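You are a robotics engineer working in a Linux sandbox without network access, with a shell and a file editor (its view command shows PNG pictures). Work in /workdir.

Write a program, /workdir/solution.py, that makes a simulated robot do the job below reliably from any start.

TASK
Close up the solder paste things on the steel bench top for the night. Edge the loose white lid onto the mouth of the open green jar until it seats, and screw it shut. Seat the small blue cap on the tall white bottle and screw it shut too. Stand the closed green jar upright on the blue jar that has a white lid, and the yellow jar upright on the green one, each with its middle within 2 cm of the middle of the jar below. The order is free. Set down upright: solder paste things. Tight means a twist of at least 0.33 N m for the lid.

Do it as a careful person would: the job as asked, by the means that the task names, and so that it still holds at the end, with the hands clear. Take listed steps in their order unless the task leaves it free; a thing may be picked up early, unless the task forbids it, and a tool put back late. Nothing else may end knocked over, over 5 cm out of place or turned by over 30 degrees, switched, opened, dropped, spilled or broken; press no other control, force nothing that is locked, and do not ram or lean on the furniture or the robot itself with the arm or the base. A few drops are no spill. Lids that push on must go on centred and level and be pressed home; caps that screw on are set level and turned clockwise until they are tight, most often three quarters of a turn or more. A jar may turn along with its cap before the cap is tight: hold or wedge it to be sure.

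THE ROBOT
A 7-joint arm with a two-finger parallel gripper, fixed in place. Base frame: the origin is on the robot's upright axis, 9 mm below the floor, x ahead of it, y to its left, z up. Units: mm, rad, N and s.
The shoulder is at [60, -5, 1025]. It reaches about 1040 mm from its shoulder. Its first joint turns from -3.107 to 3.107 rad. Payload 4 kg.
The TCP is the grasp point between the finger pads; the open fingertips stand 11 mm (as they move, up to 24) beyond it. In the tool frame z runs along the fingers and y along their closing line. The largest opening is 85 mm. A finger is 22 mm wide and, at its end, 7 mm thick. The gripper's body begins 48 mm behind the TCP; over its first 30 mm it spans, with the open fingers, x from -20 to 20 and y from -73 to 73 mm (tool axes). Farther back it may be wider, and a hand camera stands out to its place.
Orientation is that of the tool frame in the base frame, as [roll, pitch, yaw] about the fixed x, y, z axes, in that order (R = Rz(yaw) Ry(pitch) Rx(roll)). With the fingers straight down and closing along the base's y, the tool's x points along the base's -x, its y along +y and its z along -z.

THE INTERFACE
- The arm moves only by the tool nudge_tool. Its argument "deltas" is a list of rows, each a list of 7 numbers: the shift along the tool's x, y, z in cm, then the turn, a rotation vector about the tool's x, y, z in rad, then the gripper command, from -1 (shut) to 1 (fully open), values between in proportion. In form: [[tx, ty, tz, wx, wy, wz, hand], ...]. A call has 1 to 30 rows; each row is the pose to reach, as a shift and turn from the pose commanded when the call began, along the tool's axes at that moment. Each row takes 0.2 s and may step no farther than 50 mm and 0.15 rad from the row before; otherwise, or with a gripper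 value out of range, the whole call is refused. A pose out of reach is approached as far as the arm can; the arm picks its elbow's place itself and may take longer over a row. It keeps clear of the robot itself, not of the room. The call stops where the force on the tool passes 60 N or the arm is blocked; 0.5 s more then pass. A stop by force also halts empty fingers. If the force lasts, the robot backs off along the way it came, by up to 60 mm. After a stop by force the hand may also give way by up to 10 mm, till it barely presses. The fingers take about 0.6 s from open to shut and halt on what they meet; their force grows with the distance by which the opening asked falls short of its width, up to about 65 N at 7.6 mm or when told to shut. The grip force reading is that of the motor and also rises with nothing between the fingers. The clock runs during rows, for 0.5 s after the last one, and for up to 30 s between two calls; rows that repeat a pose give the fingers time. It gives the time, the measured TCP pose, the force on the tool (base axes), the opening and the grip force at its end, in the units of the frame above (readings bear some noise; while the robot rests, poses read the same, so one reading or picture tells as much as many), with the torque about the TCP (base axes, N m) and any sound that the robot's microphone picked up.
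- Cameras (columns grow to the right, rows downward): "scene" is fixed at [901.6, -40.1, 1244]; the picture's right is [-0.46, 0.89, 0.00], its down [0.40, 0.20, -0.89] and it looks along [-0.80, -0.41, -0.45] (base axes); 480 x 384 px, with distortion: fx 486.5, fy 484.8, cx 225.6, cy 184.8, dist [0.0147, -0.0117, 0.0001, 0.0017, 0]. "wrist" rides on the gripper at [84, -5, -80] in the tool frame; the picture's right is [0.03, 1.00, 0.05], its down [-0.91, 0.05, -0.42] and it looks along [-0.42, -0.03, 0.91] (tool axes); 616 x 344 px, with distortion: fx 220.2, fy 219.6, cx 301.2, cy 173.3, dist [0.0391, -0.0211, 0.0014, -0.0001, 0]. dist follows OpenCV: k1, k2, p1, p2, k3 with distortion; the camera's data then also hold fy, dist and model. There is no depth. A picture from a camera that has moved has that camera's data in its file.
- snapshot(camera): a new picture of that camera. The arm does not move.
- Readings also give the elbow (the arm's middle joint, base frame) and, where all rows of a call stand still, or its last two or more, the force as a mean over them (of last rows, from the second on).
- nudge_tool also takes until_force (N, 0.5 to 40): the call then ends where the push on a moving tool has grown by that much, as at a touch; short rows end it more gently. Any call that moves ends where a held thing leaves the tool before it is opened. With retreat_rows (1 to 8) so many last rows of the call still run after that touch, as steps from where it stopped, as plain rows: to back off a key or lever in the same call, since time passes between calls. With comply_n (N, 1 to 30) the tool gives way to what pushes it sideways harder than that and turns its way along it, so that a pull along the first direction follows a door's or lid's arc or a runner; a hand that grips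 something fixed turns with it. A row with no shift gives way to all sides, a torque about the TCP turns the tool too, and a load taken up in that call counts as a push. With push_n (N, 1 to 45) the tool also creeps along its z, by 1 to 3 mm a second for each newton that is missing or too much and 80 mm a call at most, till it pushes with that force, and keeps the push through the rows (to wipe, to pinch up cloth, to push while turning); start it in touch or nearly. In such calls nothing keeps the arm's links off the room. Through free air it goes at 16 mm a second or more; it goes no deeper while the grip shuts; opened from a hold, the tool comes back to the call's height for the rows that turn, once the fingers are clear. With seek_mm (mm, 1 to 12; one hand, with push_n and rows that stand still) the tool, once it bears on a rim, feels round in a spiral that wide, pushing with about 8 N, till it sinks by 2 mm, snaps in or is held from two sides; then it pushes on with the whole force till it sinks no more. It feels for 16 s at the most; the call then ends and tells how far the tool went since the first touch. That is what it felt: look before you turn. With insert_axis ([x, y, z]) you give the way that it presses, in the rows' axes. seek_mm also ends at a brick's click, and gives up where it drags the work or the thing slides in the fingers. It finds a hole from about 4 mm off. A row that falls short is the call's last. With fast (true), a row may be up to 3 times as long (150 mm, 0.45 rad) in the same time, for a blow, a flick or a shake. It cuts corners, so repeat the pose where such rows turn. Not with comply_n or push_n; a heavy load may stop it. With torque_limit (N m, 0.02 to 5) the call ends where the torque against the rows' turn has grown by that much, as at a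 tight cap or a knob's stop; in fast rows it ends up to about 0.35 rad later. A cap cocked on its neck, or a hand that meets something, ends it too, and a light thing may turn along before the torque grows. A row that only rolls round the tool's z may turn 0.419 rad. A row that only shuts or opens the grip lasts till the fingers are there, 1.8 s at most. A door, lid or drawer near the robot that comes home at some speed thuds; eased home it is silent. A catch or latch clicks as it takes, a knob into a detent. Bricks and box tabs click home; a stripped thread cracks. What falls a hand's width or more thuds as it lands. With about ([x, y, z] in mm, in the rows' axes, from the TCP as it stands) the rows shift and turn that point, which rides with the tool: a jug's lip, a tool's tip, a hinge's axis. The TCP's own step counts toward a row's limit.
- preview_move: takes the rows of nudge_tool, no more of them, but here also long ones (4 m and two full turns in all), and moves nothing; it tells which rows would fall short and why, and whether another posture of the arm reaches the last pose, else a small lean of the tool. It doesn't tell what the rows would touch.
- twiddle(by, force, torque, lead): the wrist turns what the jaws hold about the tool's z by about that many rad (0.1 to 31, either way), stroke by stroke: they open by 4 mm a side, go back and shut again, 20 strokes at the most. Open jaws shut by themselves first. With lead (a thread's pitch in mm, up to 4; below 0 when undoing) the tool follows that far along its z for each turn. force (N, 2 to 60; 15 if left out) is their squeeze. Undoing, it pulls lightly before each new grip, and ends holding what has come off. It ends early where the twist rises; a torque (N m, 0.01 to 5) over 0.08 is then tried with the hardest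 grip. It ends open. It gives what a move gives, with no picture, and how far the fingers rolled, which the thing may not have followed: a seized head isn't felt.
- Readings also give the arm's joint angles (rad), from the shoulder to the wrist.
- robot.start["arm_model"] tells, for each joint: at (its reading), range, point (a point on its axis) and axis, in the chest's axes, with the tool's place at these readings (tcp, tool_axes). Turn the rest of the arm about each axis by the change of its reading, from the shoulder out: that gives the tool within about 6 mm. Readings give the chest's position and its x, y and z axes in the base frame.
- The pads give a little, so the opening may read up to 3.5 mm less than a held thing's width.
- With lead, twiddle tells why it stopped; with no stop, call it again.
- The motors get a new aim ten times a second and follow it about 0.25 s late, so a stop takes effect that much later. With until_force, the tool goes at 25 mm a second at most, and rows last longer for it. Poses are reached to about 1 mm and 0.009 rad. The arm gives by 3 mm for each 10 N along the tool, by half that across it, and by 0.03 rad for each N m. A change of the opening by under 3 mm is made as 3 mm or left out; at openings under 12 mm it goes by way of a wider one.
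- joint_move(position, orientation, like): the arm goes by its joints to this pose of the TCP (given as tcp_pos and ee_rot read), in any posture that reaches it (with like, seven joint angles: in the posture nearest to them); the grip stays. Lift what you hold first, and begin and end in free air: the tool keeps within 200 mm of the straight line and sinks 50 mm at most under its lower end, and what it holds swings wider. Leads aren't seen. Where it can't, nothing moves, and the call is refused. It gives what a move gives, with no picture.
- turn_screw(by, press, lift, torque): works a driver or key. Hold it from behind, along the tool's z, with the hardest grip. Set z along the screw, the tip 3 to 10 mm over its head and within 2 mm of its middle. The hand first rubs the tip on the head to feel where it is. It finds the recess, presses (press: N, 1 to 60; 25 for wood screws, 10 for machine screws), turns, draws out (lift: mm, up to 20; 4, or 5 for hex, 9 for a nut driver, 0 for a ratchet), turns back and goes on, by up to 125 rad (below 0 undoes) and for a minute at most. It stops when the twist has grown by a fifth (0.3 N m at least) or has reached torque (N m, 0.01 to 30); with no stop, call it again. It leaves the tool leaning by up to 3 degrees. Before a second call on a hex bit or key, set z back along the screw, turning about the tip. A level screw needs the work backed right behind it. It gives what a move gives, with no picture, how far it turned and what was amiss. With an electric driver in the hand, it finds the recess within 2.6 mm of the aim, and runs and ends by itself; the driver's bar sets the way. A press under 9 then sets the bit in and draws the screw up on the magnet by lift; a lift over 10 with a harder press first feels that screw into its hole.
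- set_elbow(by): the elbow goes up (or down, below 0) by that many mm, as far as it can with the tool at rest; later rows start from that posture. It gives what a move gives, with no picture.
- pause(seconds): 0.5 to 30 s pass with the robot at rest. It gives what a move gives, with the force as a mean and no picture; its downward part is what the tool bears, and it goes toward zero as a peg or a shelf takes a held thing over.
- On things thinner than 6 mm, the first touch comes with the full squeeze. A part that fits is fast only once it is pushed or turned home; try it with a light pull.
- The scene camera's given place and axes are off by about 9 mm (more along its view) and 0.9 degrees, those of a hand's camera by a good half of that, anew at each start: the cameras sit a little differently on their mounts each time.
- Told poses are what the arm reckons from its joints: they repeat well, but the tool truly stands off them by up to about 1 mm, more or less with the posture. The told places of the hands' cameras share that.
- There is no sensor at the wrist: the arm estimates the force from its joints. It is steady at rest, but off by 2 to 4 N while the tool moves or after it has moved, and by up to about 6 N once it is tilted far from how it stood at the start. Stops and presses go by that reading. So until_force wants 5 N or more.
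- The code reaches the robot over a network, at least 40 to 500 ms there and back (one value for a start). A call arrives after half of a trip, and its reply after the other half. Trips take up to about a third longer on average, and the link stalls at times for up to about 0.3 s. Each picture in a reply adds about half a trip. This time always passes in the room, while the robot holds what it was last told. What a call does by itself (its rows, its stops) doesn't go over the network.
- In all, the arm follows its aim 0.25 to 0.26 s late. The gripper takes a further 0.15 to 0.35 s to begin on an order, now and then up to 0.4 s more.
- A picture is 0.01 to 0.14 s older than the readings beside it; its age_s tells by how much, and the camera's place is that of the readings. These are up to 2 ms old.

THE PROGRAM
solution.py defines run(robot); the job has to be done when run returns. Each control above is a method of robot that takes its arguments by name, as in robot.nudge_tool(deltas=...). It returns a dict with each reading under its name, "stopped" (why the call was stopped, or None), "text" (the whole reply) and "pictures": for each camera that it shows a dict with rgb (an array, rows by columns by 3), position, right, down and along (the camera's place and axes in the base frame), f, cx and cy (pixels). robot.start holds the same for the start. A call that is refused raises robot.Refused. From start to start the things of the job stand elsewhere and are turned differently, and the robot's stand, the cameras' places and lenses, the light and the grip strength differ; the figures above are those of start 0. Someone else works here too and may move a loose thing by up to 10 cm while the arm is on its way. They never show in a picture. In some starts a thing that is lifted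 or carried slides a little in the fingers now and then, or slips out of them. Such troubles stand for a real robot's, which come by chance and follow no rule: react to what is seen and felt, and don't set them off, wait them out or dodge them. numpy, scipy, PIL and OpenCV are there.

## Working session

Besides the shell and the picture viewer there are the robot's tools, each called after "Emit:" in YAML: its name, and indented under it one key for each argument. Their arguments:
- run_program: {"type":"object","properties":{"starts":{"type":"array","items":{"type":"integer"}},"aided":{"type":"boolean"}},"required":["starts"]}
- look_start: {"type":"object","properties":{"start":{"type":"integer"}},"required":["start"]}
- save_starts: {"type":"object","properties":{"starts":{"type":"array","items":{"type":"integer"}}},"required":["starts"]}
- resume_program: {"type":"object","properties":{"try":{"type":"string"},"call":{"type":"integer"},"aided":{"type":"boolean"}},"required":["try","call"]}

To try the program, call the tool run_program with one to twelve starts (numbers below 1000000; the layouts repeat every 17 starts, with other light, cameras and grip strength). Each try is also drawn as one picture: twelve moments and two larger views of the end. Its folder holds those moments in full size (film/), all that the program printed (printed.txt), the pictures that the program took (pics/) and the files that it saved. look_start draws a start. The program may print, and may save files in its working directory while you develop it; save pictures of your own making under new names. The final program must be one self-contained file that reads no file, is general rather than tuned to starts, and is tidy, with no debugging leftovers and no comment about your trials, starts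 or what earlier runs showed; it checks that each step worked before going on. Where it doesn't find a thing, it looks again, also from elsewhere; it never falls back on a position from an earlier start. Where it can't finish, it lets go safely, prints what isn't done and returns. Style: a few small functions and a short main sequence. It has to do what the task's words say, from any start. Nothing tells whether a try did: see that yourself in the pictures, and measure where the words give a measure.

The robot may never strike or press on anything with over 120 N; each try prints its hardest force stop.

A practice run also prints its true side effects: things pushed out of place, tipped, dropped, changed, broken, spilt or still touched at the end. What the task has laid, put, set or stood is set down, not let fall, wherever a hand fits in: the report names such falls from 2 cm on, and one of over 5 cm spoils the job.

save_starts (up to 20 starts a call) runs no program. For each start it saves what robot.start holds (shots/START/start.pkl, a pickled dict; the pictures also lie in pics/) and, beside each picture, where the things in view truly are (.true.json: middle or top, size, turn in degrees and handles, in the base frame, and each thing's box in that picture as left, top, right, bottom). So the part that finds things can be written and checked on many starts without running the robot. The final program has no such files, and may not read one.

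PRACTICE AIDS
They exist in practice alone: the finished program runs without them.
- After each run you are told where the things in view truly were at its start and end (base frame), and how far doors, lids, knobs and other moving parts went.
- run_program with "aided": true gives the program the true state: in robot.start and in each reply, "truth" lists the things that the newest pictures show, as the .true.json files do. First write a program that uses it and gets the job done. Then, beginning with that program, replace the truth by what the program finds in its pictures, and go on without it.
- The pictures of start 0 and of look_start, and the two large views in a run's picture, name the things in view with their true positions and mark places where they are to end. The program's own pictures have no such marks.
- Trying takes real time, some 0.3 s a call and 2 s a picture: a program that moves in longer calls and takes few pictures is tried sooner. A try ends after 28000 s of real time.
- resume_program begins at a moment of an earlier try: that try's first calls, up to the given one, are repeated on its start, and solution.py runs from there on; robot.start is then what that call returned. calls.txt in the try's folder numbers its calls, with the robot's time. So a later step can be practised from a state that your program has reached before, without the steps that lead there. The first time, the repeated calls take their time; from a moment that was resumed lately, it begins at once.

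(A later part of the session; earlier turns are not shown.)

View /workdir/runs/024_start103/film.png

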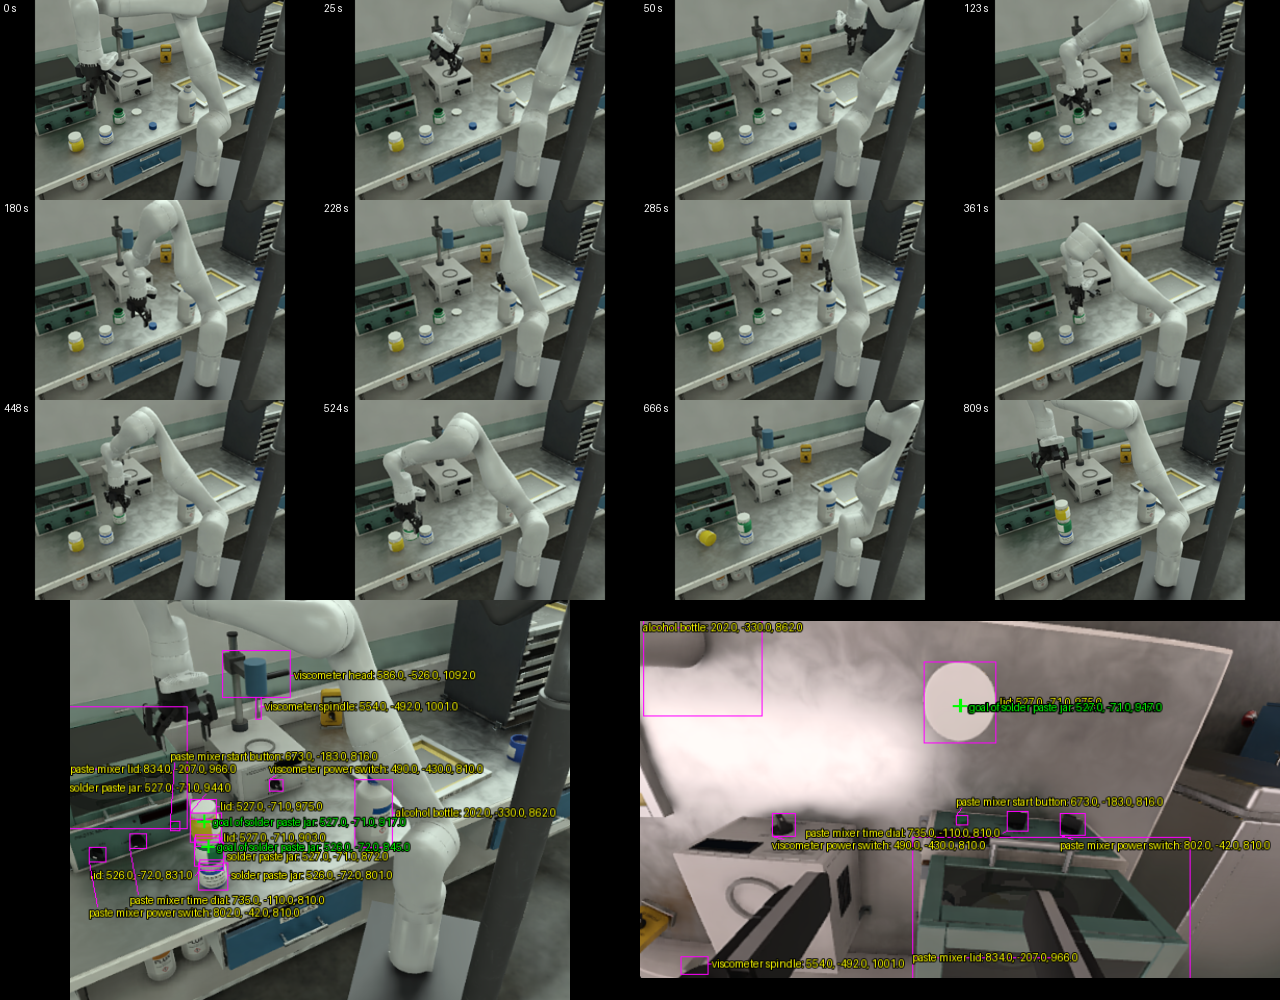

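```bash
cd /workdir && wc -l dev/sol.py && sed -n 1,330p dev/sol.py
```

```text
920 dev/sol.py
"""Cap the bottle, close the green jar, and stack the green and yellow jars on the blue one.

A pose is (x, y, z, yaw, tilt, lean). At zero angles the fingers point down and the camera is on
the side away from the robot; tilt tips the hand sideways, lean tips it about the closing line.
"""
import itertools

import cv2
import numpy as np
from scipy.optimize import least_squares
from scipy.spatial import cKDTree
from scipy.spatial.transform import Rotation

SHOULDER = np.array([60., -5., 1025.])
UPPER_ARM, FOREARM, HAND_LENGTH, REACH, PALM = 421, 314, 310, 720, 48
FINGERS_DOWN = Rotation.from_euler('x', np.pi)
FINGER = np.array([[13, 38, 14], [13, 53, 14], [-13, 38, 14], [22, 78, -40], [22, 35, -48], [-22, 10, -48]])
UP = np.array([0., 0., 1.])
CIRCLE = np.array([[np.cos(a), np.sin(a), 0] for a in np.arange(48) * np.pi / 24])
YAWS = np.linspace(-2.75, 2.75, 45)
LEANS = np.linspace(-.6, .6, 9)
QUARTER_TURN = (.56, -1.01)   # leans that keep the hand and its camera off the bench
NOMINAL_BENCH = 792           # all sizes scale with the bench's height
MARGIN = 25                   # room wanted around the hand
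STROKE = 1.5                  # turn between two grips on a lid or cap
TIGHT = .33                   # the twist asked for
SURELY_TIGHT, AMPLE = .42, .55

# Height, radius of the top, radius of the body, radius and depth of the grip, and the colours of
# some circles on the thing, as (radius, depth under the top, colour, percentage that shows it).
SHAPES = {
    'yellow jar': (75, 27.6, 33, 32, 40, [(18, 0, 'white', 75), (33, 22, 'yellow', 12)]),
    'blue jar': (75, 27.6, 33, 32, 40, [(18, 0, 'white', 75), (33, 22, 'blue', 12)]),
    'green jar': (75, 27.6, 33, 32, 40, [(18, 0, 'white', 75), (33, 22, 'green', 12)]),
    'open jar': (71.5, 23.5, 33, 24.6, 12, [(22, 6, 'green', 75)]),
    'bottle': (200, 15.5, 46, 16.7, 18, [(36, 45, 'white', 75), (18, 24, 'blue', 12)]),
    'capped bottle': (204, 19.8, 46, 19.8, 18, [(12, 0, 'blue', 75), (36, 49, 'white', 75)]),
    'cap': (21.8, 19.8, 20, 19.8, 18, [(12, 0, 'blue', 75)]),
    'lid': (14.8, 27.6, 28, 27.6, 11.5, [(18, 0, 'white', 75)]),
}
SEAT_DEPTH = {'lid': 8, 'cap': 15}
FIRM_REACH = {'lid': 560, 'cap': 700}   # farther out, the arm yields too much for the push that is needed
CLOSED = {'open jar': 'green jar', 'bottle': 'capped bottle'}


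class Trouble(Exception):
    """A step did not work out, and may be tried again."""


class Surprise(Trouble):
    """The things are not where they were thought to be."""


class DeadEnd(Trouble):
    """Trying again will not help."""


class Thing:
    """A round thing; foot is the point that it stands on, and axis the way from its bottom to its top."""

    def __init__(self, name, bench):
        self.scale, self.foot, self.axis = bench / NOMINAL_BENCH, bench * UP, UP
        self.in_doubt, self.twist = False, 0
        self.become(name)

    def become(self, name):
        self.name, (*sizes, self.colours) = name, SHAPES[name]
        self.height, self.radius, self.girth, self.waist, self.grip_depth = self.scale * np.array(sizes)
        self.grip_height = self.height - self.grip_depth + fingertip(2 * self.waist)

    @property
    def top(self):
        return self.foot + self.height * UP

    @property
    def middle_height(self):
        return self.height / 2 if abs(self.axis[2]) > .5 else self.girth


# ---------------------------------------------------------------- seeing

class View:
    """A wrist picture in logarithmic, white-balanced tones, and its projection."""

    def __init__(self, picture, pose, mount):
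        self.picture, self.tool = picture, axes(pose)
        self.lens = np.array([[picture['f'], 0, picture['cx']], [0, picture['fy'], picture['cy']], [0, 0, 1]])
        rgb = np.float32(picture['rgb'])
        maps = cv2.initUndistortRectifyMap(self.lens, np.array(picture['dist']), None, self.lens,
                                           rgb.shape[1::-1], cv2.CV_32F)
        tone = np.log(cv2.remap(rgb, *maps, cv2.INTER_CUBIC, borderMode=cv2.BORDER_REPLICATE).clip(0) + 25)
        self.tone = tone - np.median(tone - tone.mean(2, keepdims=True), (0, 1)) - np.median(tone)
        self.edges = edge_field(self.tone, 2.5)
        self.remount(mount)
        self.clear = np.ones(rgb.shape[:2], np.uint8)
        for side in (-1, 1):
            outline = self.pixel(pose[:3] + self.tool.apply(FINGER * [1, side, 1]))
            cv2.fillConvexPoly(self.clear, cv2.convexHull(np.int32(outline)), 0)

    def remount(self, mount):
        """Correct the camera's told place by a shift and a turn in the tool's axes."""
        turn = Rotation.from_rotvec(self.tool.apply(mount[3:]))
        self.eye = np.float32(self.picture['position'] + self.tool.apply(mount[:3]))
        self.matrix = np.float32(self.lens @ turn.apply([self.picture[k] for k in ('right', 'down', 'along')]))

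    def pixel(self, points):
        ray = (points - self.eye) @ self.matrix.T
        return np.float32(ray[..., :2] / np.maximum(ray[..., 2:], .01))

    def sample(self, image, points):
        return cv2.remap(image, self.pixel(points), None, cv2.INTER_LINEAR)

    def rings(self, middle, reach, step, radii):
        """For each radius, how much of a circle shows around each place of a level grid about middle."""
        border = int(max(radii) / step) + 3
        cells = round(reach / step) + border
        plane = self.matrix @ np.c_[[step, 0, 0], [0, step, 0], middle - self.eye - cells * step * (1 - UP)]
        warp = dict(M=plane, dsize=(2 * cells + 1,) * 2, flags=cv2.WARP_INVERSE_MAP | cv2.INTER_CUBIC)
        tone = cv2.warpPerspective(self.tone, borderMode=cv2.BORDER_REPLICATE, **warp)
        cos, sin = cv2.split(edge_field(tone, step)) * cv2.warpPerspective(self.clear, **warp)
        y, x = step * (np.indices((2 * border + 1,) * 2) - border)
        kernels = [np.exp(2j * np.arctan2(y, x) - ((np.hypot(x, y) - r) / step) ** 2) for r in radii]
        scores = [(cv2.filter2D(cos, -1, k.real) + cv2.filter2D(sin, -1, k.imag)) / abs(k).sum() for k in kernels]
        return np.float32(scores)[:, border:-border, border:-border]


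def edge_field(tone, step):
    """Cosine and sine of twice the edge's angle at each pixel, fading where it is faint or beside a stronger one."""
    gx, gy = (cv2.Sobel(tone, -1, *order, scale=1 / 8) for order in ((1, 0), (0, 1)))
    xx, yy, xy = (cv2.transform(a, np.ones((1, 3))) for a in (gx * gx, gy * gy, gx * gy))
    contrast = cv2.dilate(xx + yy, None, iterations=int(1.7 / step)) + 4e-5 * step
    return np.dstack([xx - yy, 2 * xy]) / contrast[..., None]


def peak(scores, step):
    """The best score of a grid, its cell, and its offset from the grid's middle."""
    _, score, _, cell = cv2.minMaxLoc(scores)
    return score, cell, step * np.r_[np.subtract(cell, len(scores) // 2), 0]


def strength(tone, colour):
    """How strongly each tone has the colour."""
    r, g, b = np.moveaxis(tone, -1, 0)
    return {'white': tone.min(-1) - 2 * np.ptp(tone, axis=-1) + .4, 'yellow': np.minimum(r, g) - b,
            'blue': np.minimum(b - r, 3 * (b - g)), 'green': np.minimum(g - r, 2 * (g - b))}[colour]


def shows_colour(views, top, scale, radius, depth, colour, share):
    """Whether a circle on a thing with this top has the colour in most views."""
    depths = depth + np.arange(-6, 7, 2) * (depth > 0)
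    points = top + scale * (radius * CIRCLE - depths[:, None, None] * UP)
    strengths = []
    for view in views:
        in_view = view.sample(view.clear, points).all(0)
        if in_view.mean() > .6:
            around = strength(view.sample(view.tone, points[:, in_view]), colour).max(0)
            strengths.append(np.percentile(around, 100 - share))
    return bool(strengths) and np.median(strengths) > .07


def search(views, thing, bench, others):
    """Score, foot and axis of the likeliest place for the thing to stand on the bench, clear of the others."""
    middle, step = np.r_[SHOULDER[:2], bench + thing.height], 2.5
    scores = [cv2.dilate(view.rings(middle, 850, step, [thing.radius])[0], None) for view in views]
    scores = cv2.blur(np.sort(scores, axis=0)[-4:].mean(0), (3, 3))
    while scores.max() > .55:
        score, cell, offset = peak(scores, step)
        cv2.circle(scores, cell, 14, 0, -1)
        top = middle + offset
        if (all(distance(top, other.top) > other.girth + 10 for other in others)
                and all(shows_colour(views, top, thing.scale, *circle) for circle in thing.colours)):
            return score, top - thing.height * UP, UP
    return 0, None, None


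def outline_fit(view, thing, middles, axis):
    """How well the picture's edges follow the thing's outline, with its middle at each of these places."""
    side = [(along * thing.height, thing.radius if along > .2 else thing.girth, 0) for along in np.linspace(-.5, .5, 7)]
    arc, end = CIRCLE[4:24:4, [2, 0, 1]], [thing.height / 2, 0, 0]
    corners = [*side, *(end + thing.radius * arc), *np.multiply(side, [1, -1, 1])[::-1], *-(end + thing.girth * arc)]
    rays = middles - view.eye
    across = np.cross(axis, rays) / np.linalg.norm(np.cross(axis, rays), axis=1, keepdims=True)
    frames = np.stack([axis + 0 * rays, across, np.sign(rays @ axis)[:, None] * np.cross(axis, across)], 1)
    points = np.float32([*corners, side[0]] @ frames + middles[:, None])
    pieces = np.diff(view.pixel(points) @ [1, 1j])
    edges = view.sample(view.edges, (points[:, 1:] + points[:, :-1]) / 2) @ [1, -1j]
    return -(edges * pieces ** 2 / (abs(pieces) + .01)).real.sum(1) / abs(pieces).sum(1)


def search_fallen(views, thing, bench, columns):
    """Score, foot and axis of the likeliest place for the thing to lie on its side or upside down."""
    feet = np.r_[thing.foot[:2], bench] + 4 * np.dstack(np.meshgrid(*[range(-90, 91)] * 2, 0))
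    tints = [strength(view.sample(view.tone, feet + thing.girth * UP), thing.colours[-1][2]) for view in views]
    feet = feet[cv2.dilate(np.sort(tints, axis=0)[-4], None, iterations=int(thing.girth / 4)) > .15]
    for column in columns:
        feet = feet[distance(feet, column) > column[3] + 10]
    best = 0, None, None
    for axis in (*CIRCLE, -UP) if len(feet) else ():
        middles = feet + (thing.height / 2 if axis[2] else thing.girth) * UP
        scores = np.sort([outline_fit(view, thing, middles, axis) for view in views], axis=0)[-4:].mean(0)
        if scores.max() > max(best[0], .6):
            best = scores.max(), feet[scores.argmax()], axis
    return best


def pinpoint(view, thing, reach=18):
    """The middle of the thing's top rim, or None if that isn't within reach of where it is expected."""
    step = .4
    scores = view.rings(thing.top, reach, step, thing.radius + np.arange(-2.8, 3.3, step))
    _, (column, row), offset = peak((scores.clip(0) ** 4).sum(0), step)
    return thing.top + offset if scores[:, row, column].max() > .28 else None


def rim_rise(view, top, radius):
    """How far above top the rim of a held thing is; in doubt, the lesser distance."""
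    view.clear[:] = 1   # the fingers don't hide what is between them
    rises = np.arange(-24, 25)
    scores = [view.rings(top + rise * UP, 1, 1, [radius - 1, radius, radius + 1]).max() for rise in rises]
    return rises[np.argmax(scores - .002 * abs(rises))]


def edge_points(views):
    """Points in space on the edges that each view shares with the views before and after it."""
    features, found = [], []
    for view in views:
        soft = cv2.GaussianBlur(view.tone, (0, 0), 1.2)
        grey = soft.mean(2) + 5
        layers = [grey, 2 * (soft[..., 0] - soft[..., 1]), *np.gradient(4 * grey)]
        features.append(np.dstack(layers) * view.clear[..., None])
    depths = 1 / np.linspace(1 / 140, 1 / 900, 200, dtype=np.float32)
    for i in range(1, len(views) - 1):
        edges = cv2.Canny(*(np.int16(100 * features[i][..., k]) for k in (3, 2)), 6, 10, L2gradient=True)
        pixels = np.argwhere(edges * cv2.erode(views[i].clear, None, iterations=2))
        rows, columns = pixels[::1 + len(pixels) // 30000].T
        wanted = features[i][rows, columns, None]
        rays = np.float32(np.c_[columns, rows, np.ones(len(rows))]) @ np.linalg.inv(views[i].matrix).T
        points = views[i].eye + rays[:, None] * depths[:, None]
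        misfit = sum(np.linalg.norm(views[j].sample(features[j], points) - wanted, axis=2) for j in (i - 1, i + 1))
        misfit /= .1 + np.linalg.norm(wanted[..., 2:], axis=2)
        best = misfit.argmin(1)
        rival = np.where(abs(np.arange(len(depths)) - best[:, None]) > 4, misfit, np.inf).min(1)
        sure = misfit.min(1) < np.minimum(1, rival / 1.5)
        found.append(points[sure, best[sure]])
    return np.vstack(found)


def furniture(views, things, bench):
    """What stands on the bench besides the things, as columns (x, y, top, radius)."""
    points = edge_points(views)
    points = points[(points[:, 2] > bench + 15) & (distance(points, SHOULDER) < 900)]
    for thing in things:
        points = points[(distance(points, thing.top) > thing.girth + 18) | (points[:, 2] > thing.top[2] + 30)]
    points = points[cKDTree(points).query(points, 7)[0][:, -1] < 10]
    cells = np.unique(np.round(points[:, :2] / 8), axis=0) * 8
    around = cKDTree(points[:, :2]).query_ball_point(cells, 40)
    columns = [[*cell, points[near, 2].max(), 0] for cell, near in zip(cells, around) if len(near) > 25]
    return np.reshape(columns, (-1, 4))


def fit_mount(views, thing):
    """Fit the camera's error on its mount to views of a thing of known height; returns it and the misfits."""
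    marks = [(view, pinpoint(view, thing)) for view in views]
    marks = [(view, view.pixel(top)) for view, top in marks if top is not None]
    usual = np.array([4, 4, 6, .008, .008, .008])

    def misfit(guess):
        for view, _ in marks:
            view.remount(usual * guess[:6])
        top = thing.top + [*guess[6:], 0]
        return np.r_[np.ravel([view.pixel(top) - pixel for view, pixel in marks]), .2 * guess[:6]]

    def slope(guess):
        return np.array([misfit(guess + .1 * e) - misfit(guess - .1 * e) for e in np.eye(8)]).T / .2

    fit = least_squares(misfit, np.zeros(8), slope, loss='soft_l1', f_scale=.5)
    for view in views:
        view.remount(usual * fit.x[:6])
    return usual * fit.x[:6], np.abs(fit.fun[:-6]).reshape(-1, 2).max(1)


# ---------------------------------------------------------------- moving

def distance(a, b):
    """Distance seen from above."""
    return np.hypot(a[..., 0] - b[..., 0], a[..., 1] - b[..., 1])


def length(route):
    """Length of a way through poses, with turns counted at the camera's radius."""
    return np.linalg.norm(np.diff(route, axis=0) * [1, 1, 1, 100, 100, 100], axis=1).sum()


def bearing(point):
    return np.arctan2(point[..., 1] - SHOULDER[1], point[..., 0] - SHOULDER[0])


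def axes(pose):
    angles = np.stack([bearing(pose) + pose[..., 3], pose[..., 4], pose[..., 5]], -1)
    return Rotation.from_euler('ZXY', angles) * FINGERS_DOWN


def shifted(pose, shift):
    """The pose moved along the tool's own axes, without turning."""
    moved = np.array(pose, float)
    moved[..., :3] += axes(pose).apply(shift)
    moved[..., 3] -= bearing(moved) - bearing(pose)
    return moved


def raised(pose, height):
    return pose + np.r_[height * UP, 0, 0, 0]


def fan(place, yaws=YAWS, lean=0):
    """Poses at one place, turned all ways."""
    return np.array([[*place, yaw, 0, lean] for yaw in yaws])


def athwart(thing, foot, yaws, lean):
    """Poses that hold a fallen thing with its middle between the fingertips."""
    poses = fan(foot + max(thing.middle_height, 16) * UP, yaws, lean)
    return shifted(poses, (8 - fingertip(2 * thing.girth)) * UP)


def fingertip(width):
    """How far the fingertips stand beyond the TCP at this opening."""
    return np.interp(width, [0, 32, 60, 85], [24, 23, 19, 11])


def hand_discs(width):
```

```bash
cd /workdir && sed -n 330,640p dev/sol.py
```

```text
def hand_discs(width):
    """The outline of the hand and its camera, as discs (x, y, z, radius) in the tool's axes."""
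    discs = [(0, 0, -PALM, 45), (0, 0, -120, 45), (0, 0, -200, 50), (0, 0, -280, 55),
             (-40, 0, -95, 24), (80, 0, -60, 28)]
    for side in (-1, 1):
        discs += [(0, side * (width / 2 + 2), fingertip(width), 12), (0, side * (width / 2 + 14), -15, 18),
                  (0, side * 50, -55, 22), (62, side * 25, -150, 28)]
    return discs


def overreach(poses):
    """Roughly by how many mm the arm's length or its wrist's bend falls short of each pose."""
    along = axes(poses).apply(UP)
    wrist = poses[:, :3] - HAND_LENGTH * along - SHOULDER
    span = np.linalg.norm(wrist, axis=1)
    sag = np.arccos(np.clip((span ** 2 + FOREARM ** 2 - UPPER_ARM ** 2) / (2 * span * FOREARM), -1, 1))
    bend = np.arccos((wrist * along).sum(1) / span) - sag
    return np.maximum(span - REACH, 200 * (bend - 2)).clip(0)


class Arm:
    """The robot's controls, in poses."""

    def __init__(self, robot):
        self.robot, self.reading, self.opening = robot, robot.start, 85

    @property
    def pose(self):
        place = np.array(self.reading['tcp_pos'], float)
        heading, tilt, lean = (Rotation.from_euler('xyz', self.reading['ee_rot']) * FINGERS_DOWN).as_euler('ZXY')
        return np.r_[place, (heading - bearing(place) + np.pi) % (2 * np.pi) - np.pi, tilt, lean]

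    def nudge(self, rows, **options):
        """Run rows of shifts (mm) and turns in the tool's axes; returns why they stopped, if they did."""
        deltas = np.c_[np.multiply(rows, [.1, .1, .1, 1, 1, 1]), np.full(len(rows), self.opening / 42.5 - 1)]
        self.reading = self.robot.nudge_tool(deltas=deltas.tolist(), **options)
        return self.reading['stopped']

    def rest(self):
        self.reading = self.robot.pause(seconds=.5)
        return self.reading

    def grip(self, opening):
        self.opening = min(opening, 85)
        self.nudge(np.zeros((1, 6)))

    def press(self, force):
        """Push down with this force, giving way to all sides."""
        self.nudge(np.zeros((8, 6)), push_n=force, comply_n=1)

    def move(self, goal, **options):
        """Go straight to the pose; returns why the arm stopped short, if it did."""
        for _ in range(4):
            start = self.pose
            count = int(np.linalg.norm((goal - start)[:3]) / 30 + abs(goal - start)[3:].sum() / .14) + 1
            path, into_tool = np.linspace(start, goal, count + 1)[1:31], axes(start).inv()
            rows = np.c_[into_tool.apply(path[:, :3] - start[:3]), (into_tool * axes(path)).as_rotvec()]
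            if self.nudge(rows, **options) or count <= 30:
                break
        return self.reading['stopped']

    def settle(self, goal):
        """Correct what is left of the way to the pose."""
        for _ in range(3):
            if np.any(abs(self.pose - goal) > [.6, .6, 1, .03, .01, .01]):
                self.move(goal)
        if np.linalg.norm((self.pose - goal)[:3]) > 4:
            raise Trouble('the hand did not get to its place')

    def swing(self, goal):
        """Go to the pose by the joints, so that the elbow ends up on top."""
        posture = [float(bearing(goal)), 0, 0, 1.5, 0, 1.2, float(goal[3])]
        try:
            self.reading = self.robot.joint_move(position=goal[:3].tolist(), like=posture,
                                                 orientation=axes(goal).as_euler('xyz').tolist())
        except self.robot.Refused:
            self.move(goal)


# ---------------------------------------------------------------- getting about the bench

class Scout(Arm):
    """The arm, with what it knows of the bench."""

    def __init__(self, robot):
        super().__init__(robot)
        self.things, self.columns, self.bench, self.homes = [], np.zeros((0, 4)), None, None
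        self.held, self.hold = None, None   # what is in the fingers, and the pose in which it was taken
        self.mount, self.sides = np.zeros(6), itertools.cycle((1, -1))
        self.survey_height = min(self.pose[2] + 20, 1220)
        self.camera = axes(self.pose).inv().apply(robot.start['pictures']['wrist']['position'] - self.pose[:3])

    def look(self):
        return View(self.robot.snapshot(camera='wrist')['pictures']['wrist'], self.pose, self.mount)

    def obstacles(self, *ignored):
        """Columns (x, y, top, radius) for the furniture and the things."""
        things = [thing for thing in self.things if thing not in (self.held, *ignored)]
        return np.array([*self.columns, *([*thing.top, thing.radius] for thing in things),
                         *([*(thing.top - 15 * UP), thing.girth] for thing in things)]).reshape(-1, 4)

    def risk(self, poses, width, *ignored):
        """A cost for each pose that grows as the hand or its load gets near anything, or out of reach."""
        columns, tool, discs = self.obstacles(*ignored), axes(poses), hand_discs(min(width, 85))
        columns = columns[distance(columns, poses.mean(0)) < np.ptp(poses[:, :2], axis=0).sum() + 300]
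        if self.held and self.held not in ignored:
            discs.append((*axes(self.hold).inv().apply(-self.held.grip_height * UP), self.held.girth))
        cost = 100 * overreach(poses)
        for *offset, radius in discs:
            middle = poses[:, :3] + tool.apply(offset) - np.outer(radius * abs(poses[:, 5]), UP)
            beside = distance(middle[:, None], columns) - radius - columns[:, 3]
            gap = np.maximum(beside, middle[:, 2:] - columns[:, 2]).min(1, initial=MARGIN)
            cost += (MARGIN - gap) ** 2
        return cost

    def route(self, goal):
        """The shortest way to the pose that keeps clear: up, across, perhaps nearer the robot, and down."""
        ends, routes = np.array([self.pose, goal]), []
        inward = (SHOULDER - ends[:, :3])[:, :2] / distance(ends, SHOULDER)[:, None]
        heights = np.linspace(ends[:, 2].min(), self.survey_height, 9)
        for height, *pulls in itertools.product(heights, (0, 50, 120), (0, 50, 120)):
            vias = np.c_[ends[:, :2] + inward * np.c_[pulls], np.maximum(ends[:, 2], height), ends[:, 3:]]
            routes.append(np.array([ends[0], *vias, goal]))
        best, lowest = None, np.inf
        for route in sorted(routes, key=length):
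            if length(route) < lowest:
                legs = [np.linspace(*leg, int(length(leg) / 15) + 2)[1:] for leg in zip(route, route[1:])]
                cost = length(route) + self.risk(np.vstack(legs), self.reading['grip_width']).sum()
                best, lowest = (route, cost) if cost < lowest else (best, lowest)
        return best

    def travel(self, goal):
        """Go to the pose round the obstacles, ready to stop at a touch on the way down."""
        route = self.route(goal)
        for before, pose in zip(route, route[1:]):
            guard = {'until_force': 12} if pose[2] < before[2] - 5 else {}
            stopped = length([before, pose]) > 0 and self.move(pose, **guard)
            self.check_grip()
            if stopped:
                raise Surprise('the hand met something on its way')

    def check_grip(self):
        """If the load has gone, expect it upright on whatever is under the hand."""
        load, width = self.held, self.reading['grip_width']
        if load and not (self.reading['grasp_force'] > 4 and 2 * load.waist - 6 < width < 2 * load.girth + 6):
            levels = [thing.top[2] - SEAT_DEPTH.get(load.name, 0) / 2 for thing in self.things
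                      if thing is not load and distance(thing.top, self.pose) < thing.radius]
            load.foot, load.axis = np.r_[self.pose[:2], max([self.bench, *levels])], UP
            self.held, load.in_doubt = None, True
            raise Trouble(f'the {load.name} is not in the fingers')

    def sweep(self):
        """Views of the bench from a zigzag arc around the robot, with the hand the other way round each time."""
        side, views = next(self.sides), []
        angles = np.radians(np.arange(-120, 25, 8) + 8 * side)
        places = SHOULDER[:2] + np.resize([400, 460], (len(angles), 1)) * np.c_[np.cos(angles), np.sin(angles)]
        poses = [np.r_[place, self.survey_height, side * 1.57, -side * .45, 0] for place in places]
        if distance(self.pose, poses[0]) > distance(self.pose, poses[-1]):
            poses.reverse()
        if self.things:
            self.travel(min(poses, key=lambda pose: distance(pose, self.pose)))
        self.swing(poses[0])
        for pose in poses:
            self.move(pose)
            self.rest()
            views.append(self.look())
        return views

    def find_all(self, views):
        """Bring the places of the things up to date, as far as the views show them; returns those found."""
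        found = []
        for thing in self.things:
            sightings = [search(views, thing, self.bench, found)]
            if thing.in_doubt and sightings[0][0] < .7:
                sightings.append(search_fallen(views, thing, self.bench, self.obstacles(thing)))
            score, *place = max(sightings, key=lambda sighting: sighting[0])
            if score:
                thing.foot, thing.axis = place
                found.append(thing)
        return found

    def identify(self, views, bench):
        """Find the six things and the furniture on a bench of this height."""
        self.bench = bench
        self.things = [Thing(name, bench) for name in ('yellow jar', 'blue jar', 'open jar', 'bottle', 'cap', 'lid')]
        self.things = self.find_all(views)
        self.columns = furniture(views, self.things, bench)
        self.homes = np.array([thing.foot for thing in self.things])
        if len(self.things) < 6:
            raise Trouble(f'only these were found: {[thing.name for thing in self.things]}')

    def feel_top(self, thing, depth):
        """The height at which the shut fingers touch the thing's middle, down to this depth under its top."""
        poses = fan(thing.top + fingertip(0) * UP)
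        pose = poses[np.argmin(self.risk(poses, 0, thing) + abs(YAWS - self.pose[3]))]
        self.grip(0)
        self.travel(raised(pose, 26))
        self.move(raised(pose, -depth), until_force=6)
        top = self.pose[2] - fingertip(0)
        self.move(raised(pose, 26))
        self.grip(85)
        return top

    def calibrate(self, jar, far_views):
        """Feel the height of the jar, and true up the camera on it."""
        views = [self.look_down_on(jar)]
        for yaws in (YAWS[32:41], YAWS[18:27], YAWS[4:13]):
            poses = fan(jar.top + 50 * UP, yaws)
            self.travel(poses[np.argmin(self.risk(poses, 85) + abs(yaws - yaws.mean()))])
            views.append(self.look())
        top = pinpoint(views[0], jar, 25)
        if top is None:
            raise Trouble(f'the {jar.name} is not where it was seen')
        jar.foot[:2] = top[:2]
        jar.foot[2] = self.feel_top(jar, 30) - jar.height
        for _ in range(3):
            mount, misfit = fit_mount(views + far_views, jar)
        if sum(misfit < 1) < 7 or misfit[:4].max() > 1.5:
            raise Trouble(f'the views of the {jar.name} do not agree')
        self.mount = mount

    def look_down_on(self, thing):
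        """A view with the camera straight above the thing."""
        poses = [fan(thing.top + height * UP, YAWS[2:-2], lean) for height in (135, 175, 215) for lean in (0, -.3, -.6)]
        poses = shifted(np.vstack(poses), -self.camera - self.mount[:3])
        cost = poses[:, 2] + 10 * abs(poses[:, 3] - self.pose[3]) + 500 * abs(poses[:, 5])
        self.travel(poses[np.argmin(cost + self.risk(poses, self.reading['grip_width']))])
        self.rest()
        return self.look()

    def locate(self, thing):
        """Bring the thing's place up to date by looking down on it."""
        for _ in range(3):
            view = self.look_down_on(thing)
            top = pinpoint(view, thing)
            if top is None or not shows_colour([view], top, thing.scale, *thing.colours[0]):
                break
            correction, thing.foot[:2] = distance(top, thing.top), top[:2]
            if correction < 8:
                return
        thing.in_doubt = True
        raise Surprise(f'the {thing.name} is not standing where it was')


# ---------------------------------------------------------------- handling

class Worker(Scout):
    """The arm at work."""

    def access(self, thing, poses, width, gap):
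        """The risk of each pose for gripping the thing, and of coming at it from this gap."""
        return sum(self.risk(stage, width + 20, thing) for stage in (poses, shifted(poses, -gap * UP)))

    def best_hold(self, thing, foot, lean):
        """Cost and pose of the best way to hold the thing while it stands at foot."""
        poses = fan(foot + (thing.grip_height + 6 * abs(lean)) * UP, lean=lean)
        cost = self.access(thing, poses, 2 * thing.waist, thing.grip_depth + 20)
        cost += 3 * abs(YAWS - self.pose[3]) + 10 * np.cos(YAWS) + 50 * abs(lean)
        return cost.min(), poses[cost.argmin()]

    def best_turn(self, place, width, *ignored):
        """Cost and first pose of the best clockwise stroke of the hand at this place."""
        poses = fan(place)
        cost = self.risk(poses, width, *ignored) + 10 * (1 + np.cos(YAWS)) + 100 * overreach(raised(poses, 30))
        count = round(STROKE / (YAWS[1] - YAWS[0]))
        worst = np.lib.stride_tricks.sliding_window_view(cost, count + 1).max(1)
        return worst.min(), poses[worst.argmin() + count]

    def best_stroke(self, vessel, foot, closure):
        """Cost and first pose of the best stroke for screwing the closure on the vessel at foot."""
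        place = foot + (vessel.height - SEAT_DEPTH[closure.name] * vessel.scale + closure.grip_height) * UP
        cost, pose = self.best_turn(place, 2 * closure.waist + 20, vessel, closure)
        return cost + 3 * max(distance(foot, SHOULDER) - FIRM_REACH[closure.name], 0), pose

    def best_wring(self, jar, foot):
        """Cost and first pose of the best stroke with the palm on the jar at foot."""
        return self.best_turn(foot + (jar.height - PALM) * UP, 85, jar)

    def best_tipping(self, thing, foot):
        """Cost and yaw of the best way to tip a thing that lies at foot; the wrist is best swung sideways."""
        cost = sum(self.access(thing, athwart(thing, foot, YAWS, lean), 65, 80) for lean in (0, *QUARTER_TURN))
        cost += 100 * np.cos(YAWS) ** 2
        return cost.min(), YAWS[cost.argmin()]

    def free_spot(self, thing, plan):
        """A near place with room for the thing and for the plan, amid the things' places and so on the bench."""
        mixes = np.random.default_rng(0).dirichlet([.5] * len(self.homes), 300) @ self.homes
        spots = np.r_[thing.foot[:2], self.bench] + np.linspace(0, 1, 300)[:, None] * (mixes - thing.foot) * (1 - UP)
        columns = self.obstacles(thing)
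        gaps = (distance(spots[:, None], columns) - columns[:, 3]).min(1) - thing.girth
        cost = (40 - gaps).clip(0) ** 2 + .1 * distance(spots, thing.foot) + [plan(spot)[0] for spot in spots]
        return spots[cost.argmin()]

    def approach(self, pose, width, gap):
        """Open the fingers for a thing of this width, and go to this gap before the pose."""
        self.grip(width + 20)
        self.travel(shifted(pose, -gap * UP))
        self.settle(shifted(pose, -gap * UP))

    def grasp(self, thing, pose, width):
        """Go on to the pose, grip the thing and lift it."""
        if self.move(pose, until_force=8):
            raise Surprise(f'the hand met something on its way to the {thing.name}')
        self.settle(pose)
        self.grip(width - 7)
        self.held, self.hold = thing, pose
        self.check_grip()
        self.move(raised(pose, 25))
        self.check_grip()

    def pick(self, thing, destination, leans=LEANS):
```

```bash
cd /workdir && sed -n 640,960p dev/sol.py
```

```text
    def pick(self, thing, destination, leans=LEANS):
        """Take the thing, with a lean that suits both its place and its destination."""
        self.locate(thing)
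        ends = (thing.foot, destination)
        lean = min(leans, key=lambda lean: sum(self.best_hold(thing, foot, lean)[0] for foot in ends))
        pose = self.best_hold(thing, thing.foot, lean)[1]
        self.approach(pose, 2 * thing.waist, thing.grip_depth + 20)
        if thing.foot[2] < self.bench + 5 and pinpoint(self.look(), thing, 3) is None:
            raise Trouble(f'the {thing.name} is not under the hand')
        self.grasp(thing, pose, 2 * thing.waist)

    def lower(self, pose, clearance):
        """Lower the load from this far above the pose till it bears."""
        self.settle(raised(pose, clearance))
        touched = self.move(raised(pose, -28), until_force=8)
        self.check_grip()
        if not touched:
            raise Surprise(f'there is nothing under the {self.held.name}')

    def proud(self, pose):
        """How far the load stands above its place for this pose, also if it has slid in the fingers."""
        top = self.pose[:3] + (self.held.height - self.held.grip_height) * UP
        return self.pose[2] - pose[2] + rim_rise(self.look(), top, self.held.radius)

    def set_down(self, foot):
        """Stand the load at foot, and let go once it bears there."""
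        pose = self.best_hold(self.held, foot, self.hold[5])[1]
        self.travel(raised(pose, 25))
        self.lower(pose, 25)
        if self.pose[2] > pose[2] + 5 and self.proud(pose) > 8:
            raise Surprise(f'something is in the way of the {self.held.name}')
        self.held.foot = np.array(foot)
        self.let_go()

    def let_go(self):
        """Open the fingers and draw them clear."""
        depth, self.held = self.held.grip_depth if self.held else PALM, None
        self.grip(self.reading['grip_width'] + 20)
        self.move(shifted(self.pose, -(depth + 25) * UP))
        self.grip(85)

    def turn_over(self, thing, pose, spot, yaw, lean):
        """Take a fallen thing in this pose, and lay it on the spot with the hand at this yaw and lean."""
        self.approach(pose, 2 * thing.girth + 10, 80)
        self.grasp(thing, pose, 2 * thing.girth)
        middle = thing.foot + thing.middle_height * UP
        axis, offset = axes(pose).inv().apply([thing.axis, middle - pose[:3]]) * [1, 0, 1]
        thing.axis = axes(np.r_[spot, yaw, 0, lean]).apply(axis)
        goal = athwart(thing, spot, [yaw], lean)[0]
        self.travel(raised(goal, 25))
        self.lower(goal, 25)
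        thing.foot[:2] = shifted(self.pose, offset)[:2]
        self.let_go()

    def stand_up(self, thing):
        """Carry a fallen thing to a roomy spot, and tip it upright there by quarter turns."""
        spot = self.free_spot(thing, lambda foot: self.best_tipping(thing, foot))
        yaw = self.best_tipping(thing, spot)[1]
        poses = np.vstack([athwart(thing, thing.foot, YAWS, lean) for lean in LEANS[:-1]])
        poses = poses[abs(axes(poses).apply([0, 1, 0]) @ thing.axis) < .07]
        pose = poses[np.argmin(self.access(thing, poses, 65, 80) + 50 * abs(poses[:, 5]))]
        self.turn_over(thing, pose, spot, yaw, pose[5])
        while thing.axis[2] < .5:
            toward_camera = axes(np.r_[spot, yaw, 0, 0]).inv().apply(thing.axis)[0] > 0
            before, after = QUARTER_TURN if toward_camera else QUARTER_TURN[::-1]
            self.turn_over(thing, athwart(thing, thing.foot, [yaw], before)[0], spot, yaw, after)

    def seat(self, vessel):
        """Edge the held closure about on the vessel's mouth till it sinks on; returns the pose there."""
        self.locate(vessel)
        depth = SEAT_DEPTH[self.held.name] * vessel.scale
        pose, clearance = self.best_stroke(vessel, vessel.foot, self.held)[1], depth + 15
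        self.travel(raised(pose, clearance))
        untried = pose[:3] + np.vstack([radius * CIRCLE for radius in np.arange(0, 6, .25)])
        for _ in range(30):
            self.lower(np.r_[untried[0], pose[3:]], clearance)
            if self.proud(pose) < depth / 2:
                return np.r_[self.pose[:2], pose[2:]]
            untried, clearance = untried[distance(untried, self.pose) > .8], self.pose[2] - pose[2] + 5
        raise Trouble(f'the {self.held.name} did not seat')

    def turn_back(self, seated):
        """Ease off, open the fingers, and turn the hand back to where the closure seated."""
        self.press(8)
        pose = np.r_[self.pose[:2], seated[2:]]
        self.grip(2 * self.held.waist + 14)
        self.move(raised(pose, 4))
        self.settle(pose)

    def clamp(self, push):
        """Grip a held closure hard, and push its vessel onto the bench so that it stands the twist."""
        if self.held:
            self.grip(0)
            self.check_grip()
        self.press(push)

    def stroke(self, turn):
        """Turn the closure under a light push; returns how far it sank."""
        self.clamp(22)
        level = self.pose[2]
        self.nudge(np.outer(np.arange(1, 9) / 8, [0, 0, 0, 0, 0, turn]), push_n=22, torque_limit=.6)
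        return level - self.pose[2]

    def tighten(self):
        """Turn on under a growing push, till the twist is ample or something gives; returns the twist."""
        idle, level, twists = np.mean([self.rest()['torque'][2] for _ in range(5)]), self.pose[2], [0, 0]
        self.clamp(30)
        for push in (30, 30, 30, 30, 35, 40, 45, 45, 55, 55, 55, 55, 55, 55):
            if push <= 45:
                stopped = self.nudge([[0, 0, 0, 0, 0, .1]] * 2, push_n=push)
            else:
                stopped = self.nudge([[0, 0, min((push - self.reading['force'][2]) / 3, 3), 0, 0, .1]])
            twists = sorted([*twists, self.reading['torque'][2] - idle])[-3:]
            if stopped or np.mean(twists) > AMPLE or self.pose[2] < level - 4:
                break
        return np.mean(twists)

    def screw(self, seated):
        """Screw the held closure down from the pose where it seated; returns the twist reached."""
        sunk, twist = 0, 0
        for _ in range(3):
            self.turn_back(seated)
            sunk += self.stroke(STROKE)
        if sunk < 1:
            self.stroke(-STROKE)
            raise Trouble(f'the {self.held.name} did not take the thread')
        for _ in range(3):
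            if twist < SURELY_TIGHT:
                self.turn_back(seated)
                twist = max(twist, self.tighten())
        self.press(8)
        return twist

    def wring(self, jar):
        """Tighten the jar's lid with the palm, which passes on more push than the pads; returns the twist."""
        cost, pose = self.best_wring(jar, jar.foot)
        if cost > 400:
            raise DeadEnd(f'there is no room for the open hand round the {jar.name}')
        self.approach(pose, 85, 75)
        if not self.move(raised(pose, -10), until_force=8) or self.pose[2] > pose[2] + 6:
            raise Surprise(f'the palm did not come to rest on the {jar.name}')
        twist = self.tighten()
        self.press(8)
        jar.foot[:2] = self.pose[:2]
        self.let_go()
        return twist


# ---------------------------------------------------------------- the job

def take_stock(worker):
    """Find the bench's height, the things and the furniture."""
    views = worker.sweep()
    heights = np.arange(.88, 1.13, .0125) * NOMINAL_BENCH
    worker.identify(views, max(heights, key=lambda z: search(views, Thing('yellow jar', z), z, [])[0]))
    jar = min(worker.things[:2], key=lambda jar: distance(jar.foot, SHOULDER))
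    worker.calibrate(jar, views)
    worker.identify(views, jar.top[2] / (1 + SHAPES[jar.name][0] / NOMINAL_BENCH))


def make_room(worker, thing, plan):
    """Move the thing if the plan for it is too cramped or too far off where it stands."""
    if plan(thing.foot)[0] > 150:
        spot = worker.free_spot(thing, plan)
        worker.pick(thing, spot)
        worker.set_down(spot)


def close(worker, vessel, closure):
    """Seat the closure on the vessel and screw it tight."""
    if closure.foot[2] < worker.bench + 5:
        worker.locate(vessel)
        make_room(worker, vessel, lambda foot: worker.best_stroke(vessel, foot, closure))
        make_room(worker, closure, lambda foot: worker.best_hold(closure, foot, 0))
    worker.pick(closure, vessel.top, leans=[0])
    vessel.twist = worker.screw(worker.seat(vessel))
    vessel.foot[:2] = worker.pose[:2]
    vessel.become(CLOSED[vessel.name])
    worker.things.remove(closure)
    worker.let_go()
    print(f'The {closure.name} is screwed on with about {vessel.twist:.2f} N m.')


def retighten(worker, jar):
    """Tighten the jar's lid further than the fingers could."""
    make_room(worker, jar, lambda foot: worker.best_wring(jar, foot))
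    worker.locate(jar)
    jar.twist = max(jar.twist, worker.wring(jar))
    print(f'The lid is tightened to about {jar.twist:.2f} N m.')


def stack(worker, upper, lower):
    """Stand one jar on another; from then on the two count as one thing."""
    worker.pick(upper, lower.top)
    worker.locate(lower)
    worker.set_down(lower.top)
    worker.locate(upper)
    offset = distance(upper.top, lower.top)
    if offset > 10:
        raise Trouble(f'the {upper.name} stands {offset:.0f} mm off the middle')
    worker.things.remove(lower)
    upper.foot[2], upper.height = worker.bench, upper.height + lower.height
    print(f'The {upper.name} stands on the {lower.name}, {offset:.0f} mm off its middle.')


def free_hand(worker):
    """Put down whatever is held: on a free spot if one can be reached, else on what is below."""
    for _ in range(3):
        if not worker.held:
            break
        spot = worker.free_spot(worker.held, lambda foot: worker.best_hold(worker.held, foot, worker.hold[5]))
        try:
            worker.move(raised(worker.pose, 30))
            return worker.set_down(spot)
        except Trouble:
            worker.columns = np.vstack([worker.columns, [*spot, 0]])
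    if worker.held:
        worker.move(raised(worker.pose, worker.bench - worker.pose[2]), until_force=8)
    worker.let_go()


def look_around(worker, things):
    """Look all over the bench till those of the things that are in doubt are found."""
    for _ in range(2):
        found = worker.find_all(worker.sweep())
        missing = [thing.name for thing in things if thing.in_doubt and thing not in found]
        if not missing:
            return
    raise DeadEnd(f'the {missing[0]} is nowhere to be seen')


def put_right(worker, thing):
    """See that a thing that may have fallen is upright; a lid or cap that feels hollow is not."""
    if thing.axis[2] < .5:
        worker.stand_up(thing)
    worker.locate(thing)
    if thing.name in SEAT_DEPTH and worker.feel_top(thing, 10) < worker.bench + thing.height - 6:
        thing.axis = -UP
        raise Trouble(f'the {thing.name} is upside down')
    thing.in_doubt = False


def attempt(worker, step, *things):
    """Do a step, putting things right and starting over after trouble; says whether it got done."""
    surprised = False
    for _ in range(10):
        try:
            if things and surprised:
                look_around(worker, things)
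            for thing in things:
                if thing.in_doubt:
                    put_right(worker, thing)
            step(worker, *things)
            return True
        except (Trouble, worker.robot.Refused) as trouble:
            print(f'Trouble: {trouble}.')
            free_hand(worker)
            surprised = isinstance(trouble, Surprise)
            if isinstance(trouble, DeadEnd):
                break
    return False


def run(robot):
    worker = Worker(robot)
    cap_tight = lid_tight = on_blue = on_green = False
    if attempt(worker, take_stock):
        yellow, blue, green, bottle, cap, lid = worker.things
        cap_tight = attempt(worker, close, bottle, cap) and bottle.twist >= TIGHT
        closed = attempt(worker, close, green, lid)
        if closed and green.twist < SURELY_TIGHT:
            attempt(worker, retighten, green)
        lid_tight = green.twist >= TIGHT
        on_blue = closed and attempt(worker, stack, green, blue)
        on_green = on_blue and attempt(worker, stack, yellow, green)
    worker.move(raised(worker.pose, 50))
    for job, done in (('screwing the bottle tight shut', cap_tight), ('screwing the green jar tight shut', lid_tight),
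                      ('standing the green jar on the blue one', on_blue),
                      ('standing the yellow jar on the green one', on_green)):
        if not done:
            print(f'Not done: {job}.')
```

```bash
cd /workdir && cp dev/sol.py dev/sol_v5.py && cp dev/sol.py solution.py && python -c "import ast;ast.parse(open('solution.py').read())" && grep -n "open(\|pickle\|imwrite\|truth" solution.py; awk 'length>120' solution.py | wc -l
```

```text
0
```

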